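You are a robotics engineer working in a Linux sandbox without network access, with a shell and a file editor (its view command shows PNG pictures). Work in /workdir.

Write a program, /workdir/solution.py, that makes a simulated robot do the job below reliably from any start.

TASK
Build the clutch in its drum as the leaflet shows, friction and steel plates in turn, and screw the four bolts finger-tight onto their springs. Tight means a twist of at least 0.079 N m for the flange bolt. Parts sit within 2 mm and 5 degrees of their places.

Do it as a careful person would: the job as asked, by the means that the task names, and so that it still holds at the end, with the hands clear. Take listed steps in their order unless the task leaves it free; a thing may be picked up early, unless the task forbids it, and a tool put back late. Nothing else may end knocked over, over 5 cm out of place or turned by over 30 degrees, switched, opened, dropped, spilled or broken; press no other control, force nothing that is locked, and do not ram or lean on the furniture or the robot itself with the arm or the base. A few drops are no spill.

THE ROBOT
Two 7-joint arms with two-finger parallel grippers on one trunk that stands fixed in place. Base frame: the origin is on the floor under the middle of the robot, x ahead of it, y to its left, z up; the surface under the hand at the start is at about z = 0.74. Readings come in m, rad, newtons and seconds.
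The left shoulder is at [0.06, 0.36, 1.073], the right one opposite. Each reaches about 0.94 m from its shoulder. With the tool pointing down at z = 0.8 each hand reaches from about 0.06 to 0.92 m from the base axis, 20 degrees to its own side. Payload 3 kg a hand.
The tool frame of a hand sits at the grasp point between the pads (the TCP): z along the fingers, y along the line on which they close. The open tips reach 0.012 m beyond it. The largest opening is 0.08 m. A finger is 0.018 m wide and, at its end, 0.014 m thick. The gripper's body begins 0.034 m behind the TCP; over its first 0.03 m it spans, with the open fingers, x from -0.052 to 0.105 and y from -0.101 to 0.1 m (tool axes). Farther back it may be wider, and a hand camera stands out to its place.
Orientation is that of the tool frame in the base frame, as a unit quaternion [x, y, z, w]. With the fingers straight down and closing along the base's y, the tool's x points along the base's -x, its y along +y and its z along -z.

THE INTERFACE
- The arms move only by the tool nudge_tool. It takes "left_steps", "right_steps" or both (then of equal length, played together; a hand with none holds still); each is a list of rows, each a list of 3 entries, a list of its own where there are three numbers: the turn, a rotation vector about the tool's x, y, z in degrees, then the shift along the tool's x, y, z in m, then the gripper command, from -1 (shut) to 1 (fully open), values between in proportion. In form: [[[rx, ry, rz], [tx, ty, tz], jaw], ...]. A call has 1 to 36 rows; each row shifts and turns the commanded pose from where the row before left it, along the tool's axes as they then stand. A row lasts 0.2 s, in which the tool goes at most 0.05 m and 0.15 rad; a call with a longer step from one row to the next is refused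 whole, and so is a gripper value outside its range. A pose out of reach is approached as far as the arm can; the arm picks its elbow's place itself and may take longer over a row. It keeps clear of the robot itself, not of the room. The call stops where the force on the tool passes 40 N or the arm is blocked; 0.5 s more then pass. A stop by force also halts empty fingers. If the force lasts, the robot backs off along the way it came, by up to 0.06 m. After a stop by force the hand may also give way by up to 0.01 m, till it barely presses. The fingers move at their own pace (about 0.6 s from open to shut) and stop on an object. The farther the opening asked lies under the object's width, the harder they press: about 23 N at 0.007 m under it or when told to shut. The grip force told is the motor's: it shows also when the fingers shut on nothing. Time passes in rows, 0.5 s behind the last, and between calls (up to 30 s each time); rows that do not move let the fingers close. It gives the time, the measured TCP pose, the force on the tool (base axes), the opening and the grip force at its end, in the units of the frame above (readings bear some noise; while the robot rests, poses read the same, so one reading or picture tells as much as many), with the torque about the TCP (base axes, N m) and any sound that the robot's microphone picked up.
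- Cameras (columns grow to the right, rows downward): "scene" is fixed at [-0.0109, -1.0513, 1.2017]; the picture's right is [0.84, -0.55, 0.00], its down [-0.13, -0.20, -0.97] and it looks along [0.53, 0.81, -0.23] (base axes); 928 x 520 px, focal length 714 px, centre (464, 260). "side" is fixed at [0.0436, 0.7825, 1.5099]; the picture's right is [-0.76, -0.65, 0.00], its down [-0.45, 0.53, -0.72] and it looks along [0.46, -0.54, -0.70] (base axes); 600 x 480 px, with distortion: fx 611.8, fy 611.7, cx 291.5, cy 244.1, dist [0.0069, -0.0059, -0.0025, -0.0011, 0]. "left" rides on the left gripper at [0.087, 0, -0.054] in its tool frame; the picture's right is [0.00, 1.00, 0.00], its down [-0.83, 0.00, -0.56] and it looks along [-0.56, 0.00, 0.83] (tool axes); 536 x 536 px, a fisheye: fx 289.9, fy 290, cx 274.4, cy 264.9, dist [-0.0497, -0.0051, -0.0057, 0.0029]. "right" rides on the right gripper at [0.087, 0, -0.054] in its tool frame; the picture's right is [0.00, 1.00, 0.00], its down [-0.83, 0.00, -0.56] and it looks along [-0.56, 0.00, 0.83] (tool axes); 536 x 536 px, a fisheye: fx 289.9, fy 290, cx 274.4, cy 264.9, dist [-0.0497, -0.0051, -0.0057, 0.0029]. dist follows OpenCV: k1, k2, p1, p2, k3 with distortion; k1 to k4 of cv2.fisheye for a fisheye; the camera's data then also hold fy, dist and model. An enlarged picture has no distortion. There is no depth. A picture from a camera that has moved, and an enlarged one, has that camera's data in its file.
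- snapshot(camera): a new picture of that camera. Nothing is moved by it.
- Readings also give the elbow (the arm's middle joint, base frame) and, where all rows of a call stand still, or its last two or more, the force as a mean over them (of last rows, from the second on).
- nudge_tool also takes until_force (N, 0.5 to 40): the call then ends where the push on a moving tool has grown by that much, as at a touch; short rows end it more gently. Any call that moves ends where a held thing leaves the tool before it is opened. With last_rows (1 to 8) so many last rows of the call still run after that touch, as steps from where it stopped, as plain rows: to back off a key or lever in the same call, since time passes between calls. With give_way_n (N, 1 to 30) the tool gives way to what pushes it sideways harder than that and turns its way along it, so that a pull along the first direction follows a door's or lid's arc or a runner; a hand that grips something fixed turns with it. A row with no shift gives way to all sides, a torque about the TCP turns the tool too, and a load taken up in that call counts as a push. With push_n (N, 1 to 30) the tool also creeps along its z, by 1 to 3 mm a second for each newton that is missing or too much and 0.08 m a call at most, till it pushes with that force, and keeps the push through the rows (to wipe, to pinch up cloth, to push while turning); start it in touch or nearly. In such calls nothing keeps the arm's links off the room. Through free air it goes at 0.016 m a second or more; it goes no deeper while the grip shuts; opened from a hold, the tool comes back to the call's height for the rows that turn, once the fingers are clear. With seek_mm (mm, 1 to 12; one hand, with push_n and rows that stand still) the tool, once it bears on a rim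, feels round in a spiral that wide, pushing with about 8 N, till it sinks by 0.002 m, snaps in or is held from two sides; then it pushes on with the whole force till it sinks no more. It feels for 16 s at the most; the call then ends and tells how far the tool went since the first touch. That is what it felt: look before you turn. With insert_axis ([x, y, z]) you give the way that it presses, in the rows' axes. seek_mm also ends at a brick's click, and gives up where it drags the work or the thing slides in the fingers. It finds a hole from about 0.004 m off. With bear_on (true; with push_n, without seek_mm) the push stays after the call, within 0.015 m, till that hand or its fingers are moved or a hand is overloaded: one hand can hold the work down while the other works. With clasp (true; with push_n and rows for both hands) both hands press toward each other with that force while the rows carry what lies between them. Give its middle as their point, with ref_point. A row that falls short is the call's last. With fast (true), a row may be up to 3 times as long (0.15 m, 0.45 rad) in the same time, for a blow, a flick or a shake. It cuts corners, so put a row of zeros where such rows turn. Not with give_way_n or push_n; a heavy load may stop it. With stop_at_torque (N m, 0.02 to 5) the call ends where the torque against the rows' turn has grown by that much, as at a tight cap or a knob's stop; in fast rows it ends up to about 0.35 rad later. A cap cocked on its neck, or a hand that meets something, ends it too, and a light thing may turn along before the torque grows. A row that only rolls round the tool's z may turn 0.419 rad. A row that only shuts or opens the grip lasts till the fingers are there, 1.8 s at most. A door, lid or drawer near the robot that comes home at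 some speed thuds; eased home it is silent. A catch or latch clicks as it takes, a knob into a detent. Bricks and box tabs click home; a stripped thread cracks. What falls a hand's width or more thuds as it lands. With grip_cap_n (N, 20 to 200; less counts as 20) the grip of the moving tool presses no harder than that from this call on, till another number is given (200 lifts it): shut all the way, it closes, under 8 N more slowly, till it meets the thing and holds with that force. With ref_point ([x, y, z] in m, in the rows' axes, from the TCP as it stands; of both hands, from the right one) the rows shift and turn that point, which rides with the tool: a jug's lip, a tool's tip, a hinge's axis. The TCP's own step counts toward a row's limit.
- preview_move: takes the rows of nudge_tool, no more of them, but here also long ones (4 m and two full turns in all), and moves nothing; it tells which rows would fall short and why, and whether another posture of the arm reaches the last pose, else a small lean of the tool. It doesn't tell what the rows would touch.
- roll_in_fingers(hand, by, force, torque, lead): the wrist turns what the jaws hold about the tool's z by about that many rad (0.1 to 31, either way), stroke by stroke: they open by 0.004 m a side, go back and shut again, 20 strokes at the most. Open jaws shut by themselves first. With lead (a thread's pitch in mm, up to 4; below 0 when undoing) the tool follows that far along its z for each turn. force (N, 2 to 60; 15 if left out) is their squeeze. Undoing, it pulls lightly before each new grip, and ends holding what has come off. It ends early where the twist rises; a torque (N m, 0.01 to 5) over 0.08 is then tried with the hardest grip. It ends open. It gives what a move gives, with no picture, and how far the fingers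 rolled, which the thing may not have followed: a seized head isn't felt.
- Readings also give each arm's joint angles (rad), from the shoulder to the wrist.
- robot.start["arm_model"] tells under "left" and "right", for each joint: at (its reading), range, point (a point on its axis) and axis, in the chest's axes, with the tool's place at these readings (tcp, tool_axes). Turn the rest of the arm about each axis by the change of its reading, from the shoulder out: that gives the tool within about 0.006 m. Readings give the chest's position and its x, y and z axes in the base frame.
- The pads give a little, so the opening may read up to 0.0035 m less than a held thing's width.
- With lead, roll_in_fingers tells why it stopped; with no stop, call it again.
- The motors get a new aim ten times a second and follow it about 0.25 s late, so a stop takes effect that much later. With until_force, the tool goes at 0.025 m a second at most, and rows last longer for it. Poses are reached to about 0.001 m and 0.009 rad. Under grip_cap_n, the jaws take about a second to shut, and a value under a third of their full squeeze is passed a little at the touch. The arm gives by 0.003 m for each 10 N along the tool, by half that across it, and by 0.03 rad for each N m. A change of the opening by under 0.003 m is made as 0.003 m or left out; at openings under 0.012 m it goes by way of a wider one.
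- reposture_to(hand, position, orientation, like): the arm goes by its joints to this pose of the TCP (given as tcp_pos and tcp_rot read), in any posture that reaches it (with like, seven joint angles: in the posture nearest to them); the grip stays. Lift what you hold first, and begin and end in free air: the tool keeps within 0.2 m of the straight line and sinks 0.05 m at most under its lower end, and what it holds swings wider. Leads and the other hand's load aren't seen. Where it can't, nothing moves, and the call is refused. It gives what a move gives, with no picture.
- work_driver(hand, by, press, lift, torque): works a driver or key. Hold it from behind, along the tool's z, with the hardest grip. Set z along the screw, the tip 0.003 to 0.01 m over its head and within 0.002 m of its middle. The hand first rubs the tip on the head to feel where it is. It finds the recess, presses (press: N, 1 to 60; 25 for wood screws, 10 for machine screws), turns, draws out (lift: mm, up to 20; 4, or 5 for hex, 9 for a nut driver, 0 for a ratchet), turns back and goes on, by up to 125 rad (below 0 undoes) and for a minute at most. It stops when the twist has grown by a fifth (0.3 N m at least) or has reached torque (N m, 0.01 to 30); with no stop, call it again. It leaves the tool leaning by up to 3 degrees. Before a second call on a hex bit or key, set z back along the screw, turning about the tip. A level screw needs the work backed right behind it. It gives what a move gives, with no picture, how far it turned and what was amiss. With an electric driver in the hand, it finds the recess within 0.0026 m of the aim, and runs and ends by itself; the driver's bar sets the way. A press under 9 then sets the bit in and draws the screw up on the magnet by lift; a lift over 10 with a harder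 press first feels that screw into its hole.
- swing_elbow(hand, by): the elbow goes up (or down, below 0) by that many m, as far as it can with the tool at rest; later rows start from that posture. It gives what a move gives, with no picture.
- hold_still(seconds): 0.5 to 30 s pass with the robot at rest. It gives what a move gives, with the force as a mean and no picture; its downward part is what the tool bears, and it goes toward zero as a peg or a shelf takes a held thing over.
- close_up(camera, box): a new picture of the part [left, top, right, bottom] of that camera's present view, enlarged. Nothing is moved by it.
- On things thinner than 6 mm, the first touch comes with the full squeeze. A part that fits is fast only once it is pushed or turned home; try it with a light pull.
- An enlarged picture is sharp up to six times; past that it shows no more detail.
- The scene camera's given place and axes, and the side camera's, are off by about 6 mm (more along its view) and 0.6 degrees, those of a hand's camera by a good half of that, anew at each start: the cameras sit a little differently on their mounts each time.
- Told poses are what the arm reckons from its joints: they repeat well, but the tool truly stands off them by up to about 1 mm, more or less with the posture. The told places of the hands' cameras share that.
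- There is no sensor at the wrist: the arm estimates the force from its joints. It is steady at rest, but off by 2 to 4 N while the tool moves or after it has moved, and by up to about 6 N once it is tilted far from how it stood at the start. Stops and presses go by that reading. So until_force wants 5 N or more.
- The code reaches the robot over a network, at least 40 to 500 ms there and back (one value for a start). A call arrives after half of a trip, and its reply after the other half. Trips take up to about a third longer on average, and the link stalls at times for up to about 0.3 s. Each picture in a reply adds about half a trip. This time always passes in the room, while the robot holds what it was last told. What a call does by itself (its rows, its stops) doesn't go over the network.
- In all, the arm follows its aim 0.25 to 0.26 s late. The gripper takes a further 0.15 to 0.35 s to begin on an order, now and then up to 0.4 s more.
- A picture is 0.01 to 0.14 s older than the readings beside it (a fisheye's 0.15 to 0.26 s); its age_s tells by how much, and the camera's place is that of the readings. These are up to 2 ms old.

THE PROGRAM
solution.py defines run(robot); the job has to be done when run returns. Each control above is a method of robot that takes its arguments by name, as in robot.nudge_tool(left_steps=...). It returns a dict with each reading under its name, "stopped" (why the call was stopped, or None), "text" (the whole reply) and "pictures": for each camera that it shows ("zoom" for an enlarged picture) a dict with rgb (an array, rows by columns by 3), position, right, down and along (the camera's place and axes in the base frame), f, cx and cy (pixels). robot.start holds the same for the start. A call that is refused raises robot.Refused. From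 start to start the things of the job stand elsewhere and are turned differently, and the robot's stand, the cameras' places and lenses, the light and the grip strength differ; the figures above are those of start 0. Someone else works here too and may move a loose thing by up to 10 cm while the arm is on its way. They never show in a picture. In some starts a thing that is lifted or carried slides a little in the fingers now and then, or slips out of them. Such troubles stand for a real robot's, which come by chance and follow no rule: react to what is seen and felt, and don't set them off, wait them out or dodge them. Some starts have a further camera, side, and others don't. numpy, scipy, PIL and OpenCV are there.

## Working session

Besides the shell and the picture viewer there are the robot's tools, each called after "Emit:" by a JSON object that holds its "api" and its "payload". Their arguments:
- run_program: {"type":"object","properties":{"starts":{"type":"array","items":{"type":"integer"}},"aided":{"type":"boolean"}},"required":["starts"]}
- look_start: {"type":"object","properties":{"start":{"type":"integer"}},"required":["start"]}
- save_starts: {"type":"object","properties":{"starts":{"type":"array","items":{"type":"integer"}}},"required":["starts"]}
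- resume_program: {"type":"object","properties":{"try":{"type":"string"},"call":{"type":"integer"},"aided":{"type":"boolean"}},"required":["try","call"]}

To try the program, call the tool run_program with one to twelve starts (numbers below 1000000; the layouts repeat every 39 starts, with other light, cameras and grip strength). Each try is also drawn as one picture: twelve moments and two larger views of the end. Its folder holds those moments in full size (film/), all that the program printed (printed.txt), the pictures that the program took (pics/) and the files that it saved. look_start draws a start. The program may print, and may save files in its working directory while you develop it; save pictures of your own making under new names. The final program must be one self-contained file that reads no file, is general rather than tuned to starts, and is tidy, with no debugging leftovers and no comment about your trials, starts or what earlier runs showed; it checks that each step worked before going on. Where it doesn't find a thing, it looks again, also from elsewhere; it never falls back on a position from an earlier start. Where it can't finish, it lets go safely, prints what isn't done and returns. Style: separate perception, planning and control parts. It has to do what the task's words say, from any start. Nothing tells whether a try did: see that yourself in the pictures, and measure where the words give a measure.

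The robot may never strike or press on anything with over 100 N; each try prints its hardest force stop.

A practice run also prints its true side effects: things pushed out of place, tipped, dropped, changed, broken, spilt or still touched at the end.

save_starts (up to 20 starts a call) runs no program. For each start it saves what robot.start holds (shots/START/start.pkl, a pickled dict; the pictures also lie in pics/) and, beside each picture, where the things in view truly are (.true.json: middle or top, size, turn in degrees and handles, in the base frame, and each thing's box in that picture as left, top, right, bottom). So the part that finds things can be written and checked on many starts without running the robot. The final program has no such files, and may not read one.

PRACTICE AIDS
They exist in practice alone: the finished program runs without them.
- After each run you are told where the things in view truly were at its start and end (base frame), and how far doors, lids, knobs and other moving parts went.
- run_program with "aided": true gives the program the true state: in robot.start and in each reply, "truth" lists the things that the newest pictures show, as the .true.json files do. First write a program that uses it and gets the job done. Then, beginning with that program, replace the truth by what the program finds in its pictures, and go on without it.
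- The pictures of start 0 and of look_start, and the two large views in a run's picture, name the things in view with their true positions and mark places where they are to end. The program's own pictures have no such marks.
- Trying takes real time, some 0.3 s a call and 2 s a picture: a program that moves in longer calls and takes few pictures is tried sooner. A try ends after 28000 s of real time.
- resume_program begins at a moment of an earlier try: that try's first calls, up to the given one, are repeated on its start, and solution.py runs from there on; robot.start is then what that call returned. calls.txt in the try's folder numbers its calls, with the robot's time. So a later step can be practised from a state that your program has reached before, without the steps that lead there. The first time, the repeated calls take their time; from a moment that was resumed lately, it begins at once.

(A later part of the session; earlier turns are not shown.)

```bash
cd /workdir; cat src/c_vision.py src/d_scene.py
```

```text
# ======================================================================================
# Perception: fitting shapes to the edges in enlarged pictures of the hand cameras
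# ======================================================================================

DIRECTIONS = 12


def disc(radius):
    size = 2 * max(1, round(radius)) + 1
    return cv2.getStructuringElement(cv2.MORPH_ELLIPSE, (size, size))


def contours(mask):
    return cv2.findContours(mask, cv2.RETR_EXTERNAL, cv2.CHAIN_APPROX_SIMPLE)[0]


def filled(mask, closing):
    """The mask without specks, narrow gaps and holes."""
    mask = cv2.morphologyEx(cv2.morphologyEx(np.uint8(mask), cv2.MORPH_OPEN, disc(1)), cv2.MORPH_CLOSE, disc(closing))
    return cv2.drawContours(mask, contours(mask), -1, 1, -1)


class Thing:
    """A shape at a pose. Support is the share of its edges that the pictures bore out; seat is its place in the drum."""

    def __init__(self, shape, pose, support=0.0, seat=None):
        self.shape, self.pose, self.support, self.seat = shape, pose, support, seat

    @property
    def middle(self):
        return carry(self.pose, self.shape.height / 2 * Z)

    def outline(self, margin=0.0):
        """Points round the thing, `margin` away from it."""
        corners = carry(self.pose, self.shape.hull)
        return corners + margin * unit(corners - self.middle)


class View:
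    """An enlarged picture together with the pose and opening of the hand that took it."""

    def __init__(self, picture, tool, mount, gap, table_colour):
        self.rgb = picture["rgb"]
        self.image = cv2.GaussianBlur(self.rgb.astype(np.float32), (0, 0), 0.8)
        self.focal, self.centre = picture["f"], np.array([picture["cx"], picture["cy"]]) - 0.5
        self.size = np.array(self.image.shape[1::-1])
        self.tool, self.camera, self.gap = tool, tool @ mount, gap
        self.table_colour, self.distances, self.blue_view = table_colour, None, None

    def chroma(self):
        """How much redder and how much bluer than the table each pixel is, as log ratios to green."""
        logs = np.log((cv2.GaussianBlur(self.image, (0, 0), 0.8) + 6) / (self.table_colour + 6))
        return logs[..., 0] - logs[..., 1], logs[..., 2] - logs[..., 1]

    def colours(self):
        red, blue = self.chroma()
        yellow = (red > 0.12) & (blue < -0.1 - 1.7 * red)
        return {"blue": (blue > 0.15) & (blue - red > 0.25), "yellow": yellow, "red": (red > 0.75) & (blue > -0.55),
                "brown": (red > 0.45) & (blue < -0.45) & ~yellow, "wood": (red > 0.27) & (blue < -0.1 - 0.7 * red) & ~yellow}

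    def showing(self, shape, point):
        """The view in which that shape is fitted: for a spring, the filled patches of its blue."""
        if shape is not SPRING:
            return self
        if self.blue_view is None:
            patches = filled(self.chroma()[1] > 0.11, 2 * self.scale(point))
            self.blue_view = copy.copy(self)
            self.blue_view.image = cv2.GaussianBlur(np.float32(np.dstack([100 * patches] * 3)), (0, 0), 1.5)
            self.blue_view.distances, self.blue_view.blue_view = None, self.blue_view
        return self.blue_view

    def project(self, points):
        seen = (points - place(self.camera)) @ self.camera[:3, :3]
        return seen[..., :2] / np.maximum(seen[..., 2:], 1.0) * self.focal + self.centre

    def point_at(self, pixels, level):
        """Where the lines of sight through the pixels meet that level."""
        rays = ((pixels - self.centre) / self.focal) @ self.camera[:3, :2].T + axis(self.camera)
        return place(self.camera) + rays * (level - self.camera[2, 3]) / rays[..., 2:]

    def scale(self, point):
        """Pixels to the mm at that point."""
        return self.focal / max(20.0, (point - place(self.camera)) @ axis(self.camera))

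    def scale_at(self, level):
        return self.scale(self.point_at(self.size / 2, level))

    def within(self, pixels, border=3):
        return ((pixels > border) & (pixels < self.size - 1 - border)).all(-1)

    def normals(self, points, tangents):
        along = unit(self.project(points + 0.1 * tangents) - self.project(points))
        return np.c_[-along[:, 1], along[:, 0]]

    def clear(self, points, others=()):
        """Which points neither the hand nor one of the other things hides."""
        to_tool = inverse(self.tool)
        hidden = hidden_by_boxes(hand_boxes(self.gap), carry(to_tool, points), place(to_tool @ self.camera))
        for other in others:
            back = inverse(other.pose)
            hidden |= hidden_by_tubes(other.shape.tubes, carry(back, points), place(back @ self.camera))
        return ~hidden

    def edges_of(self, shape, pose, others=()):
        edges = shape.edges(place(inverse(pose) @ self.camera))
        points, tangents = carry(pose, edges[:, :3]), edges[:, 3:] @ pose[:3, :3].T
        clear = self.clear(points, others)
        return points[clear], tangents[clear]

    def edge_distances(self):
        """For each edge direction, every pixel's distance to the nearest edge of about that direction."""
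        if self.distances is None:
            fine = broad = np.zeros((2, 1, 1), np.float32)
            for channel in cv2.split(self.image):
                smooth = cv2.GaussianBlur(np.sqrt(channel + 4), (0, 0), 1.0)
                slopes = np.stack([cv2.Sobel(smooth, cv2.CV_32F, *order, scale=100) for order in ((1, 0), (0, 1))])
                stronger = (slopes * slopes).sum(0) > (fine * fine).sum(0)
                fine = np.where(stronger, slopes, fine)
                broad = np.where(stronger, [cv2.GaussianBlur(slope, (0, 0), 3.0) for slope in slopes], broad)
            grain, (dx, dy) = max(4.0, np.percentile(length(fine - broad, axis=0), 35)), fine
            found = cv2.Canny(dx.astype(np.int16), dy.astype(np.int16), 2.5 * grain, 4 * grain, L2gradient=True) > 0
            found &= length(fine, axis=0) - length(broad, axis=0) > 1.6 * grain
            direction = np.degrees(np.arctan2(dy, dx))
            self.distances = np.stack([
                cv2.distanceTransform(np.uint8(~(found & (abs(wrap(direction - 180 * k / DIRECTIONS, 180)) < 18))),
                                      cv2.DIST_L2, 3).clip(0, 255).round().astype(np.uint8) for k in range(DIRECTIONS)])
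        return self.distances

    def likeness(self, points, tangents, offsets, tolerance):
        """For each offset, the sum over the shifted edge points of how near to a like edge they lie (0 to 1)."""
        normals = self.normals(points, tangents)
        bins = np.round(np.arctan2(normals[:, 1], normals[:, 0]) / np.pi * DIRECTIONS).astype(int) % DIRECTIONS
        start = ((points - place(self.camera)) @ self.camera[:3, :3]).astype(np.float32)
        moves = (offsets @ self.camera[:3, :3]).astype(np.float32)
        zoom = np.float32(self.focal) / np.maximum(moves[:, None, 2] + start[:, 2], 1)
        columns, rows = (((moves[:, None, k] + start[:, k]) * zoom + np.float32(self.centre[k] + 0.5)).astype(np.int32)
                         for k in (0, 1))
        inside = (columns > 0) & (columns < self.size[0]) & (rows > 0) & (rows < self.size[1])
        distance = self.edge_distances().ravel()[((bins * self.size[1] + rows) * self.size[0] + columns) * inside]
        worth = np.clip(1 - np.arange(256, dtype=np.float32) / tolerance, 0, 1)
        return (worth[distance] * inside).sum(1)

    def edge_offsets(self, points, tangents, reach):
        """Along each edge point's normal: the offset to the picture's edge, the normal, and whether there is one."""
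        pixels, normals = self.project(points), self.normals(points, tangents)
        steps = np.arange(-np.ceil(reach) - 1, np.ceil(reach) + 1.01, 0.5)
        profile = 0
        for aside in (-1.5, 0, 1.5):
            at = (pixels + aside * normals[:, ::-1] * (1, -1))[:, None] + normals[:, None] * steps[:, None]
            profile += cv2.remap(self.image, at.astype(np.float32), None, cv2.INTER_CUBIC,
                                 borderMode=cv2.BORDER_REPLICATE) / 3
        slope = length(profile[:, 2:] - profile[:, :-2], axis=2)
        before, here, after, steps = slope[:, :-2], slope[:, 1:-1], slope[:, 2:], steps[2:-2]
        merit = ((here >= after) & (here > before)) * here / (here + 12) * np.exp(-(steps / reach) ** 2)
        best = np.arange(len(points)), merit.argmax(1)
        bend = np.minimum(before[best] - 2 * here[best] + after[best], -1e-6)
        offsets = steps[best[1]] + 0.25 * (before[best] - after[best]) / bend
        found = (merit[best] > 0) & (here[best] > 2.0) & self.within(pixels)
        return np.where(found, offsets, 0.0), normals, found


def pull_of_edges(view, points, tangents, frame, reach):
    """Normal equations for the small move (shift, turn) of `frame` that brings the points onto the edges."""
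    if len(points) == 0:
        return np.zeros((6, 6)), np.zeros(6)
    offsets, normals, found = view.edge_offsets(points, tangents, reach)
    pixels = view.project(points)
    ways = [np.tile(way, (len(points), 1)) for way in frame[:3, :3].T]
    ways += [np.radians(np.cross(way, points - place(frame))) for way in ways]
    slopes = np.stack([((view.project(points + 0.01 * way) - pixels) * normals).sum(1) / 0.01 for way in ways], 1)
    weights = found / (1 + (offsets / (0.3 * reach)) ** 2) ** 2 / (0.5 * reach) ** 2
    return slopes.T @ (slopes * weights[:, None]), slopes.T @ (weights * offsets)


def settle_pose(start, slack, pulls, reaches):
    """Gauss-Newton steps from a pose that is trusted to within slack (three shifts, three turns)."""
    pose, trust = start, np.diag(1 / np.square(np.asarray(slack, float)))
    for reach in reaches:
        strayed = inverse(start) @ pose
        matrix, vector = trust.copy(), -trust @ np.r_[place(strayed), rotation_of(strayed)]
        for more_matrix, more_vector in pulls(pose, reach):
            matrix, vector = matrix + more_matrix, vector + more_vector
        step = np.linalg.solve(matrix, vector)
        pose = pose @ shift(step[:3]) @ turn(step[3:])
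    return pose


def support_of(shape, pose, views, others=()):
    borne, total = 0.0, 0
    for view in views:
        points, tangents = view.edges_of(shape, pose, others)
        shown = view.within(view.project(points))
        tolerance = max(3.0, 0.6 * view.scale(place(pose)))
        borne += view.likeness(points[shown], tangents[shown], np.zeros((1, 3)), tolerance)[0]
        total += max(shown.sum(), len(points) / 2, 12)
    return borne / total


def refine(shape, pose, views, slack, others=(), reach=1.5):
    """The thing whose edges best fit the views, from a pose that is good to about `reach`."""
    def pulls(at, share):
        return [pull_of_edges(view, *view.edges_of(shape, at, others), at, max(2.0, share * reach * view.scale(place(at))))
                for view in views]

    pose = settle_pose(pose, slack, pulls, (1.2, 1, 0.8, 0.6, 0.5, 0.35, 0.25, 0.2, 0.2))
    return Thing(shape, pose, support_of(shape, pose, views, others))


def locate(shape, guesses, offsets, step, views, slack, others=(), tries=4):
    """The best fit among the guessed poses, each shifted by all the offsets, which lie `step` apart."""
    views, merits = [view.showing(shape, place(guesses[0])) for view in views], []
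    for guess in guesses:
        borne, total = 0.0, 12
        for view in views:
            points, tangents = view.edges_of(shape, guess, others)
            some = np.random.default_rng(0).permutation(len(points))[:120]
            tolerance = max(3.0, 1.5 * step * view.scale(place(guess)))
            borne, total = borne + view.likeness(points[some], tangents[some], offsets, tolerance), total + len(some)
        merits.append(borne / total)
    merits, fits = np.array(merits), []
    for _ in range(tries):
        which, where = np.unravel_index(merits.argmax(), merits.shape)
        merits[which, length(offsets - offsets[where], axis=1) < 2.1 * step] = -1
        fits.append(refine(shape, shift(offsets[where]) @ guesses[which], views, slack, others, step))
    return max(fits, key=lambda fit: fit.support)


def find_mount(views):
    """Where the camera sits on the hand, from views of the fingers that were made with the nominal mount."""
    def fingers(view, error):
        edges, frame = finger_edges(view.gap), view.tool @ error
        return carry(frame, edges[:, :3]), edges[:, 3:] @ frame[:3, :3].T

    def merit(error, offsets, tolerance):
        return sum(view.likeness(*fingers(view, error), offsets @ view.tool[:3, :3].T, tolerance) for view in views)

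    def pulls(error, reach):
        return [pull_of_edges(view, *fingers(view, error), view.tool @ error, reach) for view in views]

    offsets = grid(1.0, 9, 9, 9) * (1, 1, 2) @ CAMERA_MOUNT[:3, :3].T
    merits, fits = merit(np.eye(4), offsets, 10.0), []
    for _ in range(4):
        best = offsets[merits.argmax()]
        merits[length(offsets - best, axis=1) < 2.5] = -1
        fits.append(settle_pose(shift(best), (5, 5, 5, 0.5, 0.5, 0.5), pulls, (10, 8, 6, 5, 4, 3, 3, 2, 2, 2)))
    error = max(fits, key=lambda fit: merit(fit, np.zeros((1, 3)), 3.0)[0])
    shown = sum(view.within(view.project(fingers(view, error)[0])).sum() for view in views)
    return inverse(error) @ CAMERA_MOUNT, merit(error, np.zeros((1, 3)), 3.0)[0] / max(shown, 1)


def find_twist(thing, views):
    """By how much the camera is turned about the upright, from how a large thing seems to shift between two views."""
    first, second = (locate(thing.shape, [thing.pose], grid(1.5, 5, 5, 6), 1.5, [view], (5, 5, 5, 5, 5, 5)) for view in views)
    base = place(views[1].camera) - place(views[0].camera)
    twist = np.degrees(np.cross(base, second.middle - first.middle)[2] / (base @ base))
    return twist if min(first.support, second.support) > 0.45 and abs(twist) < 2 else 0.0


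def overhead(tiles, low, high, level, scale=2.2):
    """Joins views from one place into a view straight down on the rectangle from corner low to corner high."""
    eye = place(tiles[0].camera)
    camera = shift(eye) @ DOWN @ turn(-90 * Z)
    size = tuple(int(side) for side in scale * np.subtract(high, low)[::-1])
    focal, centre = scale * (eye[2] - level), scale * (high - eye[:2])[::-1]
    rays = inverse([[focal, 0, centre[0] - 0.5], [0, focal, centre[1] - 0.5], [0, 0, 1]])
    total = 0
    for tile in tiles:
        lens = np.array([[tile.focal, 0, tile.centre[0]], [0, tile.focal, tile.centre[1]], [0, 0, 1]])
        weight = np.outer(np.hanning(tile.size[1]), np.hanning(tile.size[0])).astype(np.float32)[..., None] ** 2
        total += cv2.warpPerspective(np.dstack([tile.rgb * weight, weight]),
                                     lens @ tile.camera[:3, :3].T @ camera[:3, :3] @ rays, size,
                                     flags=cv2.INTER_LINEAR | cv2.WARP_INVERSE_MAP)
    picture = {"rgb": total[..., :3] / (total[..., 3:] + 1e-20), "f": focal, "cx": centre[0], "cy": centre[1]}
    return View(picture, tiles[0].tool, inverse(tiles[0].tool) @ camera, tiles[0].gap, tiles[0].table_colour)


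def table_colour_in(view):
    """The table is the bluer half of a survey view."""
    pixels = view.image[::4, ::4].reshape(-1, 3)
    blueness = (pixels[:, 2] + 6) / (pixels[:, 0] + 6)
    return np.median(pixels[blueness > np.median(blueness)], axis=0)


# ======================================================================================
# Perception: what lies where on the table
# ======================================================================================

LEVEL_SLACK = (10, 10, 1.5, 0.3, 0.3, 10)
FREE_SLACK = (5, 5, 5, 8, 8, 8)


def neighbours(things, point):
    """The things that may hide something at that point."""
    return [thing for thing in things if thing.shape.tubes and length(thing.middle - point) < thing.shape.radius + 45]


def blobs(mask, closing, opening, least_area):
    """The convex outlines of the large patches in a mask."""
    mask = cv2.morphologyEx(filled(mask, closing), cv2.MORPH_OPEN, disc(opening))
    return [hull[:, 0] for hull in map(cv2.convexHull, contours(mask)) if cv2.contourArea(hull) > least_area]


def peaks(merit, least, spacing, most):
    merit, found = merit.astype(np.float32), []
    while len(found) < most and merit.max() > least:
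        found.append(np.array(cv2.minMaxLoc(merit)[3]))
        cv2.circle(merit, found[-1].tolist(), round(spacing), 0, -1)
    return found


def silhouettes(view, things, margin):
    mask = np.zeros(view.size[::-1], np.uint8)
    for thing in things:
        skin = thing.shape.skin
        skin = skin[skin[:, 2] > BOARD_TOP] if thing.shape in (DRUM, PEGBOARD) else skin
        pixels = view.project(carry(thing.pose, skin))
        mask[tuple(pixels[view.within(pixels, 0)].round().astype(int).T[::-1])] = 1
    return cv2.dilate(mask, disc(margin)) > 0


def attitudes(shape, leans, step):
    """Turns that stand a shape upright or lean it by the given angles, all the way round."""
    upright = spun(np.eye(4), shape.period, 12 if shape.small else 4)
    return upright + [way @ turn(angle * Y) @ turn(shape.period / 2 * Z)
                      for angle in leans for way in spun(np.eye(4), 360, step)]


def centred(shape, attitude, middle):
    return shift(middle) @ attitude @ shift(-shape.height / 2 * Z)


def find_drum(views, level):
    found = []
    for view in views:
        scale = view.scale_at(level)
        for hull in blobs(cv2.dilate(filled(view.colours["red"], 1), disc(20 * scale)), 1, 1, (160 * scale) ** 2):
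            middle, _, angle = cv2.minAreaRect(np.float32(view.point_at(hull, level + BASE_TOP)[:, :2]))
            guesses = [shift((*middle, level)) @ turn((wrap(angle, 90) + more) * Z) for more in spread(4, 2)]
            found.append(locate(DRUM, guesses, grid(2, 14, 14, 0), 2, [view], (10, 10, 10, 0.001, 0.001, 5), tries=2))
    return max(found, key=lambda drum: drum.support, default=None)


def find_leaflet(views, drum):
    guesses = [shift(place(drum.pose) + 150 * X) @ turn(angle * Z) for angle in spread(6, 1)]
    return locate(LEAFLET, guesses, grid(3, 66, 180, 0), 3, views, (10, 10, 0.1, 0.1, 0.1, 2), [drum])


def find_boards(views, level):
    """The outlines of all wooden boards, and the pegboard if it is among them."""
    outlines, pegboards = [], []
    for view in views:
        scale = view.scale_at(level)
        for hull in blobs(view.colours["wood"], 7 * scale, 7 * scale, (50 * scale) ** 2):
            outlines.append(view.point_at(hull, level + BOARD_TOP))
            middle, sides, angle = cv2.minAreaRect(np.float32(outlines[-1][:, :2]))
            if 95 < min(sides) and max(sides) < 160:
                guesses = spun(shift((*middle, level)) @ turn(angle * Z), 360, 90)
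                pegboards.append(locate(PEGBOARD, guesses, grid(1.5, 9, 9, 0), 1.5, [view], LEVEL_SLACK))
    return outlines, sorted(pegboards, key=lambda board: board.support)[-1:]


def find_rails(views, middle, level, others):
    guesses = spun(shift((*middle[:2], level + RAIL_TOP)), 180, 3)
    return locate(RAILS, guesses, grid(1.5, 9, 9, 0), 1.5, views, LEVEL_SLACK, others)


def share_of_colour(view, colour, points):
    pixels = view.project(points)
    pixels = pixels[view.within(pixels)].round().astype(int)
    return view.colours[colour][pixels[:, 1], pixels[:, 0]].sum() / max(len(pixels), 1)


def is_lined(ring, view, others=()):
    """Whether the face of a ring shows the brown lining of a friction plate."""
    face = carry(ring, polar(49, np.arange(0, 360, 2.3), 2))
    return share_of_colour(view, "brown", face[view.clear(face, others)]) > 0.4


def find_large_parts(view, shapes, level, leans):
    """All large parts have a rim of the same size: rims are looked for first, then what is inside each."""
    corners = view.point_at(np.array([(0, 0), view.size]), level)
    offsets = grid(2.5, *(abs(corners[1] - corners[0])[:2] / 2 - 30), 0)
    rims = [shift(corners.mean(0) + height * Z) for height in (4, 18)]
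    rims += [shift(corners.mean(0) + (6 + 54 * np.sin(np.radians(lean(way)))) * Z) @ way for way in attitudes(RIM, leans, 20)[1:]]
    merits = np.array([view.likeness(*view.edges_of(RIM, rim), offsets, 3 * view.scale_at(level)) for rim in rims])
    which, merits, found = merits.argmax(0), merits.max(0) / len(RIM.fixed_edges), []
    while merits.max() > 0.45 and len(found) < 8:
        at = merits.argmax()
        merits[length(offsets - offsets[at], axis=1) < 25] = 0
        rim = refine(RIM, shift(offsets[at]) @ rims[which[at]], [view], (5, 5, 5, 2, 2, 1), reach=2).pose
        shifts = grid(2, 2, 2, 6) @ np.array([X, Y, 2.5 * unit(place(view.camera) - place(rim))])
        fits = [locate(shape, spun(rim @ shift(-shape.tubes[0][5] * Z), shape.period, 4), shifts, 2, [view], FREE_SLACK, tries=3)
                for shape in shapes if (shape is FRICTION) == is_lined(rim, view)]
        found += sorted(fits, key=lambda fit: fit.support)[-1:]
    return [thing for thing in found if thing.support > 0.35]


def find_small_parts(view, shapes, ground, known):
    """Springs and bolts are looked for at patches of their colours, pins and bolts at unexplained corners."""
    def fit(shape, pixel):
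        guesses = []
        for attitude in attitudes(shape, shape.resting_leans, 30):
            rise = shape.height / 2 * attitude[2, 2] - carry(attitude, shape.hull)[:, 2].min()
            floor = ground.height_at(view.point_at(pixel, ground.level + rise))
            guesses.append(centred(shape, attitude, view.point_at(pixel, floor + rise)))
        return locate(shape, guesses, grid(1.3, 9, 9, 0), 1.3, [view], (3, 3, 3, 4, 4, 8),
                      neighbours(known, place(guesses[0])), tries=3)

    def plausible(thing):
        core = carry(thing.pose, thing.shape.skin[::10])
        wooden, yellow = (share_of_colour(view, colour, core) for colour in ("wood", "yellow"))
        coloured = {SPRING: True, PIN: wooden + yellow < 0.4, BOLT: yellow > 0.03}[thing.shape]
        return coloured and thing.support > 0.28 and view.within(view.project(thing.outline(8))).all()

    scale, found = view.scale_at(ground.level), []
    for shape, colour in ((SPRING, "blue"), (BOLT, "yellow")):
        if shape in shapes:
            free = ~silhouettes(view, [thing for thing in known if thing.shape in (shape, LEAFLET)], 3 * scale)
            density = cv2.GaussianBlur(np.float32(view.colours[colour] & free), (0, 0), 6 * scale)
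            found += [fit(shape, pixel) for pixel in peaks(density, 0.1, 19 * scale, 6)]
    corners = np.sqrt(cv2.cornerMinEigenVal(np.sqrt(view.image.mean(2) + 4), round(4 * scale)).clip(0))
    density = cv2.GaussianBlur(corners * ~silhouettes(view, known + found, 5 * scale), (0, 0), 5 * scale)
    for pixel in peaks(density, 1.8 * np.median(corners), 20 * scale, 4):
        found += [fit(shape, pixel) for shape in (PIN, BOLT) if shape in shapes]
    return [thing for thing in found if plausible(thing)]


def recognise(thing, views, others):
    """A thing's exact pose from close views: about as it was thought to lie, or else in any attitude."""
    shape = thing.shape
    near = grid(1.5, 8, 8, 9) if shape.small else grid(2, 6, 6, 8)
    fit = locate(shape, spun(thing.pose, shape.period, 12 if shape.small else 3), near, 1.5, views, FREE_SLACK, others)
    if fit.support > (0.7 if shape.small else 0.55):
        return fit
    if shape.small:
        ways, step = attitudes(shape, np.arange(18, 91 if shape is SPRING else 181, 18), 18), 1.8
    else:
        ways, step = [way @ shift(-place(fit.pose)) @ fit.pose for way in map(turn, grid(6, 12, 12, 0))], 2.5
    guesses = [centred(shape, way, thing.middle) for way in ways]
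    other = locate(shape, guesses, grid(step, 11, 11, 15), step, views, FREE_SLACK, others, tries=8)
    other = locate(shape, spun(other.pose, shape.period, 4), np.zeros((1, 3)), 1.0, views, FREE_SLACK, others)
    return max(fit, other, key=lambda found: found.support)


def recognise_held(shape, hold, view):
    """A thing between the fingers, where it may have slid along the pads or turned on them."""
    shape, step, tries = (SPRING_WIRE, 0.6, 10) if shape is SPRING else (shape, 1.0, 4)
    rolls = (0, -5, 5) if shape in (FRICTION, STEEL) else (0,)
    guesses = [view.tool @ turn((roll, pitch, 0)) @ spin for roll in rolls for pitch in spread(9, 3)
               for spin in spun(hold, shape.period * shape.small, 12 if shape is BOLT else 30)]
    fit = locate(shape, guesses, grid(step, 5, 1.3, 8) @ view.tool[:3, :3].T, step, [view], FREE_SLACK, tries=tries)
    sight = unit(fit.middle - place(view.camera))
    fits = [refine(shape, shift(depth * sight) @ fit.pose, [view], FREE_SLACK, reach=0.6) for depth in spread(3, 1.5)]
    return max([fit] + fits, key=lambda found: found.support)


class Relief:
    """The height of whatever stands on the table, in cells of 1 mm."""

    CORNER, CELLS = np.array([100, -800]), (1200, 1800)
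    MARGINS = (0, 1, 2, 3, 5, 8)

    def __init__(self, level, boards, things):
        self.level, heights = level, np.full(self.CELLS, level, np.float32)
        for board in boards:
            cv2.fillConvexPoly(heights, np.int32((board[:, :2] - self.CORNER)[:, ::-1]), level + BOARD_TOP)
        for thing in things:
            skin = carry(thing.pose, thing.shape.skin)
            np.maximum.at(heights.ravel(), self.cells(skin), skin[:, 2].astype(np.float32))
        self.layers = [(cv2.dilate(heights, disc(margin)) if margin else heights).ravel() for margin in self.MARGINS]

    def cells(self, points):
        cells = (points[..., :2] - self.CORNER).astype(int)
        return np.ravel_multi_index((cells[..., 0], cells[..., 1]), self.CELLS, mode="clip")

    def height_at(self, point):
        return np.percentile(self.layers[0][self.cells(point + grid(2, 6, 6, 0))], 35)

    def depth(self, points, layer=-1):
        """How far the points have to rise to be clear of everything, by one of the margins."""
        return (self.layers[layer][self.cells(points)] - points[..., 2]).max(-1)

    def clearance(self, points):
        """The widest of the margins that the points keep to all sides; -1 if they hit something."""
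        cells, heights = self.cells(points), points[:, 2]
        for margin, layer in zip(self.MARGINS[::-1], self.layers[::-1]):
            near = layer[cells] > heights
            if not near.any():
                return margin
            cells, heights = cells[near], heights[near]
        return -1


class Scene:
    """What is known of the table: its fixtures, the loose parts, and the parts that are built in."""

    def __init__(self):
        self.level, self.drum, self.leaflet = 740.0, None, None
        self.boards, self.pegboards, self.rails, self.loose, self.built = [], [], [], [], []

    def things(self, but=None):
        things = [self.drum, self.leaflet] + self.pegboards + self.rails + self.built + self.loose
        return [thing for thing in things if thing and thing is not but]

    def missing(self):
        return collections.Counter(ORDER) - collections.Counter(thing.shape for thing in self.built + self.loose)

    def relief(self, but=None):
        return Relief(self.level, self.boards, self.things(but))
```

```bash
cd /workdir; cat src/f_control.py src/g_job.py
```

```text
# ======================================================================================
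# Control: moving an arm, gripping, and taking pictures with its camera
# ======================================================================================

class Setback(Exception):
    """A step did not work out; the scene has to be looked at again."""


class Arm:
    def __init__(self, robot, side):
        self.robot, self.side = robot, side
        self.reach = Reach(robot.start, side)
        self.lens = robot.start["pictures"][side]
        self.mount, self.untwisted, self.table_colour = CAMERA_MOUNT, False, None
        self.reading = robot.start
        self.opening = 80.0

    def call(self, control, **arguments):
        try:
            return getattr(self.robot, control)(**arguments)
        except self.robot.Refused as refusal:
            raise Setback(f"{control} was refused: {refusal}") from refusal

    def read(self, name):
        return np.array(self.reading[f"{self.side}_{name}"])

    @property
    def pose(self):
        pose = shift(1000 * self.read("tcp_pos"))
        pose[:3, :3] = Rotation.from_quat(self.read("tcp_rot")).as_matrix()
        return pose

    @property
    def gap(self):
        return 1000 * float(self.read("finger_gap"))

    def rows(self, poses):
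        steps = [inverse(a) @ b for a, b in zip([self.pose] + poses, poses)]
        return [[rotation_of(step).tolist(), (place(step) / 1000).tolist(), self.opening / 40 - 1] for step in steps]

    def follow(self, poses, **options):
        """Goes through the poses, one to a row; gives the reason for a stop, if there was one."""
        rows = self.rows(poses)
        for first in range(0, len(rows), 36):
            self.reading = self.call("nudge_tool", **{f"{self.side}_steps": rows[first:first + 36]}, **options)
            if self.reading["stopped"]:
                return self.reading["stopped"]
        return None

    def move(self, *goals, pace=1.0):
        poses = [pose for a, b in zip((self.pose,) + goals, goals) for pose in self.reach.glide(a, b, pace)]
        stop = self.follow(poses + 2 * poses[-1:])
        miss = inverse(goals[-1]) @ self.pose
        if stop or length(place(miss)) > 12 or length(rotation_of(miss)) > 5:
            raise Setback(f"the {self.side} arm did not arrive: {stop or 'it fell short'}")

    def feel_to(self, goal, force=7):
        """Goes slowly towards the goal, and stops at a touch."""
        stop = self.follow(self.reach.glide(self.pose, goal, 0.12), until_force=force)
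        if stop and "left the tool" in stop:
            raise Setback(stop)

    def seek(self, radius):
        """Lets the held part feel for its hole, straight down."""
        self.follow([self.pose] * 3, push_n=8, seek_mm=radius, insert_axis=(-self.pose[2, :3]).tolist())

    def screw(self, angle, torque):
        """Turns a bolt with the fingers; gives the reason for a stop, if there was one."""
        self.reading = self.call("roll_in_fingers", hand=self.side, by=angle, torque=torque, lead=float(np.sign(angle)))
        self.opening = self.gap
        return self.reading["stopped"]

    def trim(self, goal, tolerance=0.25):
        """Works the hand onto the goal with a dying wobble, which overcomes the friction in the joints."""
        wobble = [shift((1 - k / 9) * polar(1.8, 120 * k, (-1) ** k)) for k in range(10)]
        for _ in range(3):
            miss = inverse(goal) @ self.pose
            if length(place(miss)) < tolerance and length(rotation_of(miss)) < 2 * tolerance:
                return
            self.follow([step @ goal for step in wobble] + [goal] * 2)

    def set_opening(self, opening):
        self.opening = float(np.clip(opening, 0, 80))
        self.follow([self.pose] * 3)

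    def holds_something(self):
        self.set_opening(0)
        return self.gap > 1.2

    def lens_pixels(self, points):
        seen = carry(inverse(self.pose @ self.mount), points)
        off_axis = np.arctan2(length(seen[:, :2], axis=1), seen[:, 2])
        bent = off_axis * np.polyval(np.r_[self.lens["dist"][::-1], 1], off_axis ** 2)
        return unit(seen[:, :2]) * bent[:, None] * self.lens["f"] + (self.lens["cx"], self.lens["cy"])

    def look(self, points):
        """An enlarged view that takes in the points."""
        pixels = self.lens_pixels(points).clip(8, np.array(self.lens["rgb"].shape[1::-1]) - 9)
        box = np.r_[pixels.min(0) - 4, pixels.max(0) + 4].round().astype(int).tolist()
        picture = self.call("close_up", camera=self.side, box=box)["pictures"]["zoom"]
        tool = self.pose
        axes = np.c_[picture["right"], picture["down"], picture["along"]]
        tool[:3, :3] = Rotation.from_matrix(axes @ CAMERA_MOUNT[:3, :3].T).as_matrix()
        return View(picture, tool, self.mount, self.gap, self.table_colour)

    def calibrate(self):
        self.mount, views = CAMERA_MOUNT, []
        for opening in (30, 80):
            self.set_opening(opening)
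            for finger in np.split(finger_edges(self.gap)[:, :3], 2):
                views.append(self.look(carry(self.pose, (finger[:, None] + grid(7, 7, 7, 7)).reshape(-1, 3))))
        self.mount, support = find_mount(views)
        return support


# ======================================================================================
# The job
# ======================================================================================

Load = collections.namedtuple("Load", "arm shape hold origin")


class Job:
    FINGER_TIGHT = 0.16
    PATIENCE = 6
    NO_LOAD = np.zeros((0, 3))

    def __init__(self, robot):
        self.left, self.right = self.arms = Arm(robot, "left"), Arm(robot, "right")
        self.scene = Scene()
        self.load = None
        self.setbacks, self.tried_grips, self.tried_seat = 0, [], None

    # Getting about

    def travel(self, arm, goal, load=NO_LOAD, but=None):
        route = Planner(arm.reach, self.scene.relief(but)).route(arm.pose, goal, max(arm.opening, arm.gap), load)
        arm.move(*route, pace=0.7 if len(load) else 1.0)

    def park(self, arm):
        berth = hand_pose((620, 560 * arm.reach.outward, self.scene.level + 310), 0)
        if length(place(berth) - place(arm.pose)) > 20:
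            self.travel(arm, berth)

    def make_room_for(self, arm):
        self.park(self.right if arm is self.left else self.left)

    # Looking

    def overhead_view(self, arm, middle, aside):
        """A view straight down on a strip of the table."""
        level, tiles = self.scene.level, []
        eye = np.array([600, middle + aside, level + 390])
        for rows, pitch in (((865,), 0), ((635, 405), 24)):
            if arm.table_colour is None and not tiles:
                arm.move(hand_pose(eye, 0, pitch) @ shift(-place(arm.mount)))
                arm.calibrate()
            self.travel(arm, hand_pose(eye, 0, pitch) @ shift(-place(arm.mount)))
            tiles += [arm.look(grid(1, 1, 1, 0) * (120, 132, 0) + (x, middle + y, level)) for x in rows for y in (-127, 127)]
        view = overhead(tiles, np.array([290, middle - 255]), np.array([980, middle + 255]), level, 1.7)
        arm.table_colour = view.table_colour = table_colour_in(view)
        return view

    def close_views(self, thing, margin, arm=None, yaw=0.0, pair=False):
        """Views of a thing by that arm, or by the other if it sees far better. A small thing is seen from two places."""
        framed = thing.outline(margin)
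        distance = 130 + 1.1 * length(framed - thing.middle, axis=1).max()
        points = carry(thing.pose, thing.shape.skin[::len(thing.shape.skin) // 60])
        relief, asides = self.scene.relief(thing), (-48, 48) if pair or thing.shape.small else (0,)
        options = [(*Planner(one.reach, relief).viewpoints(points, distance, yaw, asides), one) for one in self.arms]
        cost, poses, arm = min(options, key=lambda option: option[0] + 3 * (option[2] is not (arm or self.left)))
        if np.isinf(cost):
            raise Setback(f"no hand can look at the {thing.shape.name}")
        self.make_room_for(arm)
        views = []
        for pose in sorted(poses, key=lambda pose: length(place(pose) - place(arm.pose))):
            self.travel(arm, pose)
            if arm.opening < 80:
                arm.set_opening(80)
            views.append(arm.look(framed))
        return views

    def untwist(self, arm, thing):
        arm.mount = turn(-find_twist(thing, self.close_views(thing, 10, arm, pair=True)) * Z) @ arm.mount
        arm.untwisted = True

    def inspect(self, thing, arm=None, yaw=0.0):
        """Corrects a loose thing's pose from close views, and tells whether it is there."""
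        views = self.close_views(thing, 16, arm, yaw)
        found = recognise(thing, views, neighbours(self.scene.things(thing), thing.middle))
        if found.support > 0.45:
            thing.pose, thing.support = found.pose, found.support
        return found.support > 0.45

    def survey(self):
        """Finds anew what lies on the table, and looks again from elsewhere while something is missing."""
        self.scene.loose = []
        for aside in np.roll((0, 90, -90), self.setbacks):
            self.search(aside)
            if not self.scene.missing():
                break
        if not self.scene.drum:
            raise Setback("the drum is not in view")

    def search(self, aside):
        scene = self.scene
        for arm in self.arms:
            arm.opening = 80
        views = [self.overhead_view(self.left, 520, aside), self.overhead_view(self.right, -220, aside)]
        self.park(self.right)
        views.append(self.overhead_view(self.left, 150, aside))
        if not scene.drum:
            drum = find_drum(views, scene.level)
            if not drum or drum.support < 0.45:
                return
            scene.drum, scene.leaflet = drum, find_leaflet(views, drum)
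        if not self.left.untwisted:
            self.untwist(self.left, scene.drum)
        round_drum = self.close_views(scene.drum, 10, yaw=aside, pair=True)
        if not scene.built:
            scene.drum = locate(DRUM, [scene.drum.pose], grid(1, 4, 4, 6), 1, round_drum, (5, 5, 5, 0.001, 0.001, 2))
            scene.level = scene.drum.pose[2, 3] - 0.4
        if not scene.boards:
            scene.boards, scene.pegboards = find_boards(views, scene.level)
        for height, leans in ((0, ()), (0, (12, 24, 36, 48)), (DRUM_TOP - 15, (12, 24))):
            large = [shape for shape in scene.missing() if not shape.small]
            self.take_stock([thing for view in views if large for thing in find_large_parts(view, large, scene.level + height, leans)])
        plates = [thing for thing in scene.loose if thing.shape in PLATE_PITCH]
        rails = [find_rails([min(views, key=lambda view: abs(view.camera[1, 3] - thing.pose[1, 3]))], place(thing.pose),
                            scene.level, neighbours(plates, thing.middle))
                 for thing in plates if all(length(thing.middle - place(known.pose)) > 60 for known in scene.rails)]
        scene.rails += [thing for thing in rails if thing.support > 0.4]
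        if plates and not self.right.untwisted:
            self.untwist(self.right, min(plates, key=lambda thing: length(thing.middle - self.right.reach.shoulder)))
        small, ground = [shape for shape in scene.missing() if shape.small], scene.relief()
        self.take_stock([thing for view in views + round_drum for thing in find_small_parts(view, small, ground, scene.things())])

    def take_stock(self, sightings):
        """Enters the best sightings as loose parts, as many as are missing; doubtful ones get a close look first."""
        def is_new(thing):
            return all(length(thing.middle - other.middle) > (13 if thing.shape.small else 30)
                       for other in self.scene.loose + self.scene.built
                       if other is not thing and other.shape.small == thing.shape.small)

        def doubtful(thing):
            return thing.support < (0.62 if thing.shape.small else 0.5) or lean(thing.pose) > 10

        for thing in sorted(sightings, key=lambda thing: doubtful(thing) - thing.support):
            if is_new(thing) and thing.shape in self.scene.missing():
                self.scene.loose.append(thing)
                if doubtful(thing) and not (self.inspect(thing) and is_new(thing)):
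                    self.scene.loose.remove(thing)

    # Moving parts

    def plan(self, thing, to_seat=True):
        """The next move for a thing: its arm, its transfer, and whether that ends in the drum. None if there is none."""
        scene, relief, options = self.scene, self.scene.relief(thing), []
        aims = [(0, [scene.drum.pose @ seat for seat in seats(thing.shape, scene.built)])] * to_seat
        aims += [(7, rests(thing.shape, scene, relief, 0))]
        aims += [(20, rests(thing.shape, scene, relief, slant)) for slant in thing.shape.resting_leans[:1] if lean(thing.pose) > 45]
        for detour, goals in aims:
            for arm in self.arms:
                extra = detour + 2 * (arm is self.right)
                if all(extra < option[0] for option in options):
                    transfer = Planner(arm.reach, relief, self.tried_grips).transfer(thing, goals)
                    options += [(transfer.cost + extra, arm, transfer, not detour)] if transfer else []
        return min(options, key=lambda option: option[0], default=(np.inf, None, None, False))

    def pick(self, arm, thing, transfer):
        """Grips and lifts a thing, after a last look at it; gives its pose in the hand."""
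        start, grasp = transfer.start, transfer.grasp
        tool = start @ grasp.tool
        self.tried_grips.append(tool)
        self.make_room_for(arm)
        arm.opening = Planner(arm.reach, self.scene.relief(thing)).opening(tool, grasp.width)
        back = shift(25 * way_in(start, tool))
        self.travel(arm, back @ tool)
        view, others = arm.look(thing.outline(10)), neighbours(self.scene.things(thing), thing.middle)
        if view.clear(carry(thing.pose, thing.shape.skin[::10]), others).mean() > 0.7:
            seen = locate(thing.shape, [thing.pose], grid(1, 3, 3, 0), 1, [view], (2, 2, 0.1, 0.3, 0.3, 2), others, tries=2)
            if seen.support < 0.45:
                raise Setback(f"the {thing.shape.name} has moved")
            start = shift(seen.middle - thing.middle) @ start
            tool = start @ grasp.tool
        arm.trim(back @ tool, 0.4)
        arm.feel_to(tool)
        if length(place(arm.pose) - place(tool)) > 2.5:
            raise Setback(f"the fingers met something on their way to the {thing.shape.name}")
        arm.set_opening(0)
        hold = inverse(arm.pose) @ start
        hold = shift(-carry(hold, place(grasp.tool))[1] * Y) @ hold
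        if not grasp.width - 3.5 < arm.gap < grasp.width + 2.2:
            raise Setback(f"the fingers did not close on the {thing.shape.name}")
        self.scene.loose.remove(thing)
        self.load = Load(arm, thing.shape, hold, start)
        arm.move(raised(arm.pose, 30), pace=0.3)
        return hold

    def check_hold(self, arm, shape, hold):
        """The pose in the hand as the camera sees it now."""
        view = arm.look(Thing(shape, arm.pose @ hold).outline(9))
        held = recognise_held(shape, hold, view)
        if held.support < 0.4:
            raise Setback(f"the {shape.name} is not in the hand as it should be")
        seen = inverse(view.tool) @ held.pose
        return seen @ turn(-heading(inverse(hold) @ seen) * Z) if shape.small else seen

    def set_down(self, arm, shape, hold, goal):
        self.travel(arm, raised(goal, 22) @ inverse(hold), carry(hold, shape.skin[::20]))
        hold = self.check_hold(arm, shape, hold)
        arm.move(raised(goal, 10) @ inverse(hold), pace=0.5)
        arm.trim(raised(goal, 10) @ inverse(hold))
        arm.feel_to(raised(goal, -0.5) @ inverse(hold), 6)
        self.scene.loose.append(Thing(shape, arm.pose @ hold))
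        self.let_go(arm, self.scene.loose[-1])
        return self.scene.loose[-1]

    def let_go(self, arm, thing):
        self.load = None
        arm.set_opening(Planner(arm.reach, self.scene.relief(thing)).opening(raised(arm.pose, 2), arm.gap + 1))
        arm.move(shift(25 * way_in(thing.pose, arm.pose)) @ arm.pose, pace=0.3)

    def insert(self, arm, shape, hold, seat):
        """Lines a held part up over its seat and lowers it as far as the fingers can take it."""
        scene, fitting = self.scene, FITTINGS[shape]

        def tool_at(height, drum):
            return drum.pose @ raised(seat, height - seat[2, 3]) @ inverse(hold)

        self.travel(arm, tool_at(fitting.hover + 4, scene.drum), carry(hold, shape.skin[::20]))
        for _ in range(3):
            hold = self.check_hold(arm, shape, hold)
            drum = locate(DRUM, [scene.drum.pose], grid(1, 2, 2, 1), 1, [arm.look(scene.drum.outline())],
                          (1, 1, 1, 0.001, 0.001, 0.5), scene.built + [Thing(shape, arm.pose @ hold)], tries=1)
            if drum.support < 0.4 or length(place(drum.pose) - place(scene.drum.pose)) > 3:
                drum = scene.drum
            arm.move(tool_at(fitting.hover, drum), pace=0.5)
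            arm.trim(tool_at(fitting.hover, drum))
            end = tool_at(fitting.release, drum)
            arm.feel_to(raised(end, 0 if shape in PLATE_PITCH else -1))
            if arm.pose[2, 3] > end[2, 3] + fitting.short and shape not in PLATE_PITCH:
                arm.seek(3)
            if arm.pose[2, 3] < end[2, 3] + fitting.short:
                return Thing(shape, arm.pose @ hold)
            arm.move(raised(arm.pose, tool_at(fitting.hover, drum)[2, 3] - arm.pose[2, 3]), pace=0.3)
        raise Setback(f"the {shape.name} does not go into its place")

    def tighten(self, arm, bolt):
        """Screws down a bolt that stands in its post, taking it anew from straight above if need be."""
        head = carry(bolt.pose, 24.6 * Z)
        turner = min(self.arms, key=lambda one: length(head - one.reach.shoulder))
        tool = turner.reach.upright(head, turner.reach.yaw(turner.pose))
        miss = inverse(tool) @ arm.pose
        if length(place(miss)) > 1.5 or lean(miss) > 3.5:
            if self.load:
                self.let_go(arm, bolt)
            self.make_room_for(turner)
            turner.opening = 26
            self.travel(turner, raised(tool, 25))
            turner.trim(raised(tool, 25))
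            turner.feel_to(tool)
        stops = []
        while len(stops) < 7 and not (firm := any("torque asked" in stop for stop in stops) or len(list(filter(None, stops))) > 1):
            stops.append(turner.screw(31, self.FINGER_TIGHT) or "")
        self.let_go(turner, bolt)
        if not firm or "nothing" in stops[-1]:
            raise Setback("the bolt did not get tight")

    def find_at(self, shape, seat):
        """The part of that shape that is in the seat or just above it, if there is one."""
        scene = self.scene
        expected = Thing(shape, scene.drum.pose @ seat)
        views, others = self.close_views(expected, 16, yaw=wrap(70 * self.setbacks, 200), pair=True), [scene.drum] + scene.built
        found = locate(shape, spun(expected.pose, shape.period * shape.small, 12), grid(1, 2, 2, 12) + 10 * Z, 1, views, FREE_SLACK, others)
        mistaken = shape in PLATE_PITCH and is_lined(found.pose, views[0], others) != (shape is FRICTION)
        return None if found.support < 0.4 or mistaken else found

    def confirm(self, shape, seat, found):
        """Enters the part as built in if it was found in its seat."""
        expected = Thing(shape, self.scene.drum.pose @ seat, seat=seat)
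        if not found or length(found.middle - expected.middle) > 2.2 or lean(found.pose) > (6 if shape.small else 2):
            return False
        self.scene.built.append(expected)
        return True

    def fit_part(self, shape):
        """Brings one part of that shape into the clutch."""
        things = [thing for thing in self.scene.loose if thing.shape is shape]
        if not things:
            raise Setback(f"no {shape.name} was seen")
        plans = {thing: self.plan(thing) for thing in things}
        thing = min(things, key=lambda thing: plans[thing][0] - 100 * (shape is SPRING and lean(thing.pose) > 45))
        _, arm, transfer, _ = plans[thing]
        for _ in range(4):
            if not self.inspect(thing, arm, arm.reach.yaw(transfer.start @ transfer.grasp.tool) if arm else 0):
                raise Setback(f"the {shape.name} is no longer where it was")
            _, arm, transfer, final = self.plan(thing)
            if not transfer:
                raise Setback(f"the {shape.name} cannot be gripped")
            hold = self.pick(arm, thing, transfer)
            if final:
                seat = inverse(self.scene.drum.pose) @ transfer.goal
                self.tried_seat = raised(seat, home_height(shape, self.scene.built) - seat[2, 3])
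                placed = self.insert(arm, shape, hold, seat)
                if shape is BOLT:
                    self.tighten(arm, placed)
                self.let_go(arm, placed)
                if not self.confirm(shape, self.tried_seat, self.find_at(shape, self.tried_seat)):
                    raise Setback(f"the {shape.name} does not sit in its place")
                return
            thing = self.set_down(arm, shape, hold, transfer.goal)
            _, arm, transfer, _ = self.plan(thing)
        raise Setback(f"the {shape.name} cannot be brought to the drum")

    # The whole

    def free_hands(self):
        """Puts back what is still held, and takes the hands up into free air."""
        load, self.load = self.load, None
        if load and load.arm.holds_something():
            load.arm.move(raised(load.arm.pose, 30), pace=0.3)
            self.travel(load.arm, raised(load.origin, 30) @ inverse(load.hold), carry(load.hold, load.shape.skin[::20]))
            load.arm.feel_to(load.origin @ inverse(load.hold), 6)
        for arm in self.arms:
            arm.set_opening(max(arm.opening, arm.gap + 8))
            if arm.pose[2, 3] < self.scene.level + 150:
                arm.move(raised(arm.pose, 50), pace=0.3)

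    def next_step(self):
        shape = ORDER[len(self.scene.built)]
        if self.setbacks:
            self.free_hands()
        if self.tried_seat is not None:
            found = self.find_at(shape, self.tried_seat)
            if found and shape is BOLT and found.pose[2, 3] < self.scene.level + FITTINGS[BOLT].release + 2:
                self.tighten(self.left, found)
                found = self.find_at(shape, self.tried_seat)
            if self.confirm(shape, self.tried_seat, found):
                return
        if self.setbacks or all(thing.shape is not shape for thing in self.scene.loose):
            self.survey()
        self.fit_part(shape)

    def work(self):
        """Builds as much of the clutch as it can; gives the parts that are left."""
        while len(self.scene.built) < len(ORDER) and self.setbacks < self.PATIENCE:
            try:
                self.next_step()
                self.setbacks, self.tried_grips, self.tried_seat = 0, [], None
            except Setback as setback:
                print(f"Setback: {setback}.")
                self.setbacks += 1
        for step in [self.free_hands] + [functools.partial(self.park, arm) for arm in self.arms]:
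            with contextlib.suppress(Setback):
                step()
        return ORDER[len(self.scene.built):]


def run(robot):
    left_over = Job(robot).work()
    if left_over:
        print("Not fitted: " + ", ".join(shape.name for shape in left_over) + ".")
    else:
        print("The clutch is built and its four bolts are tight.")
```

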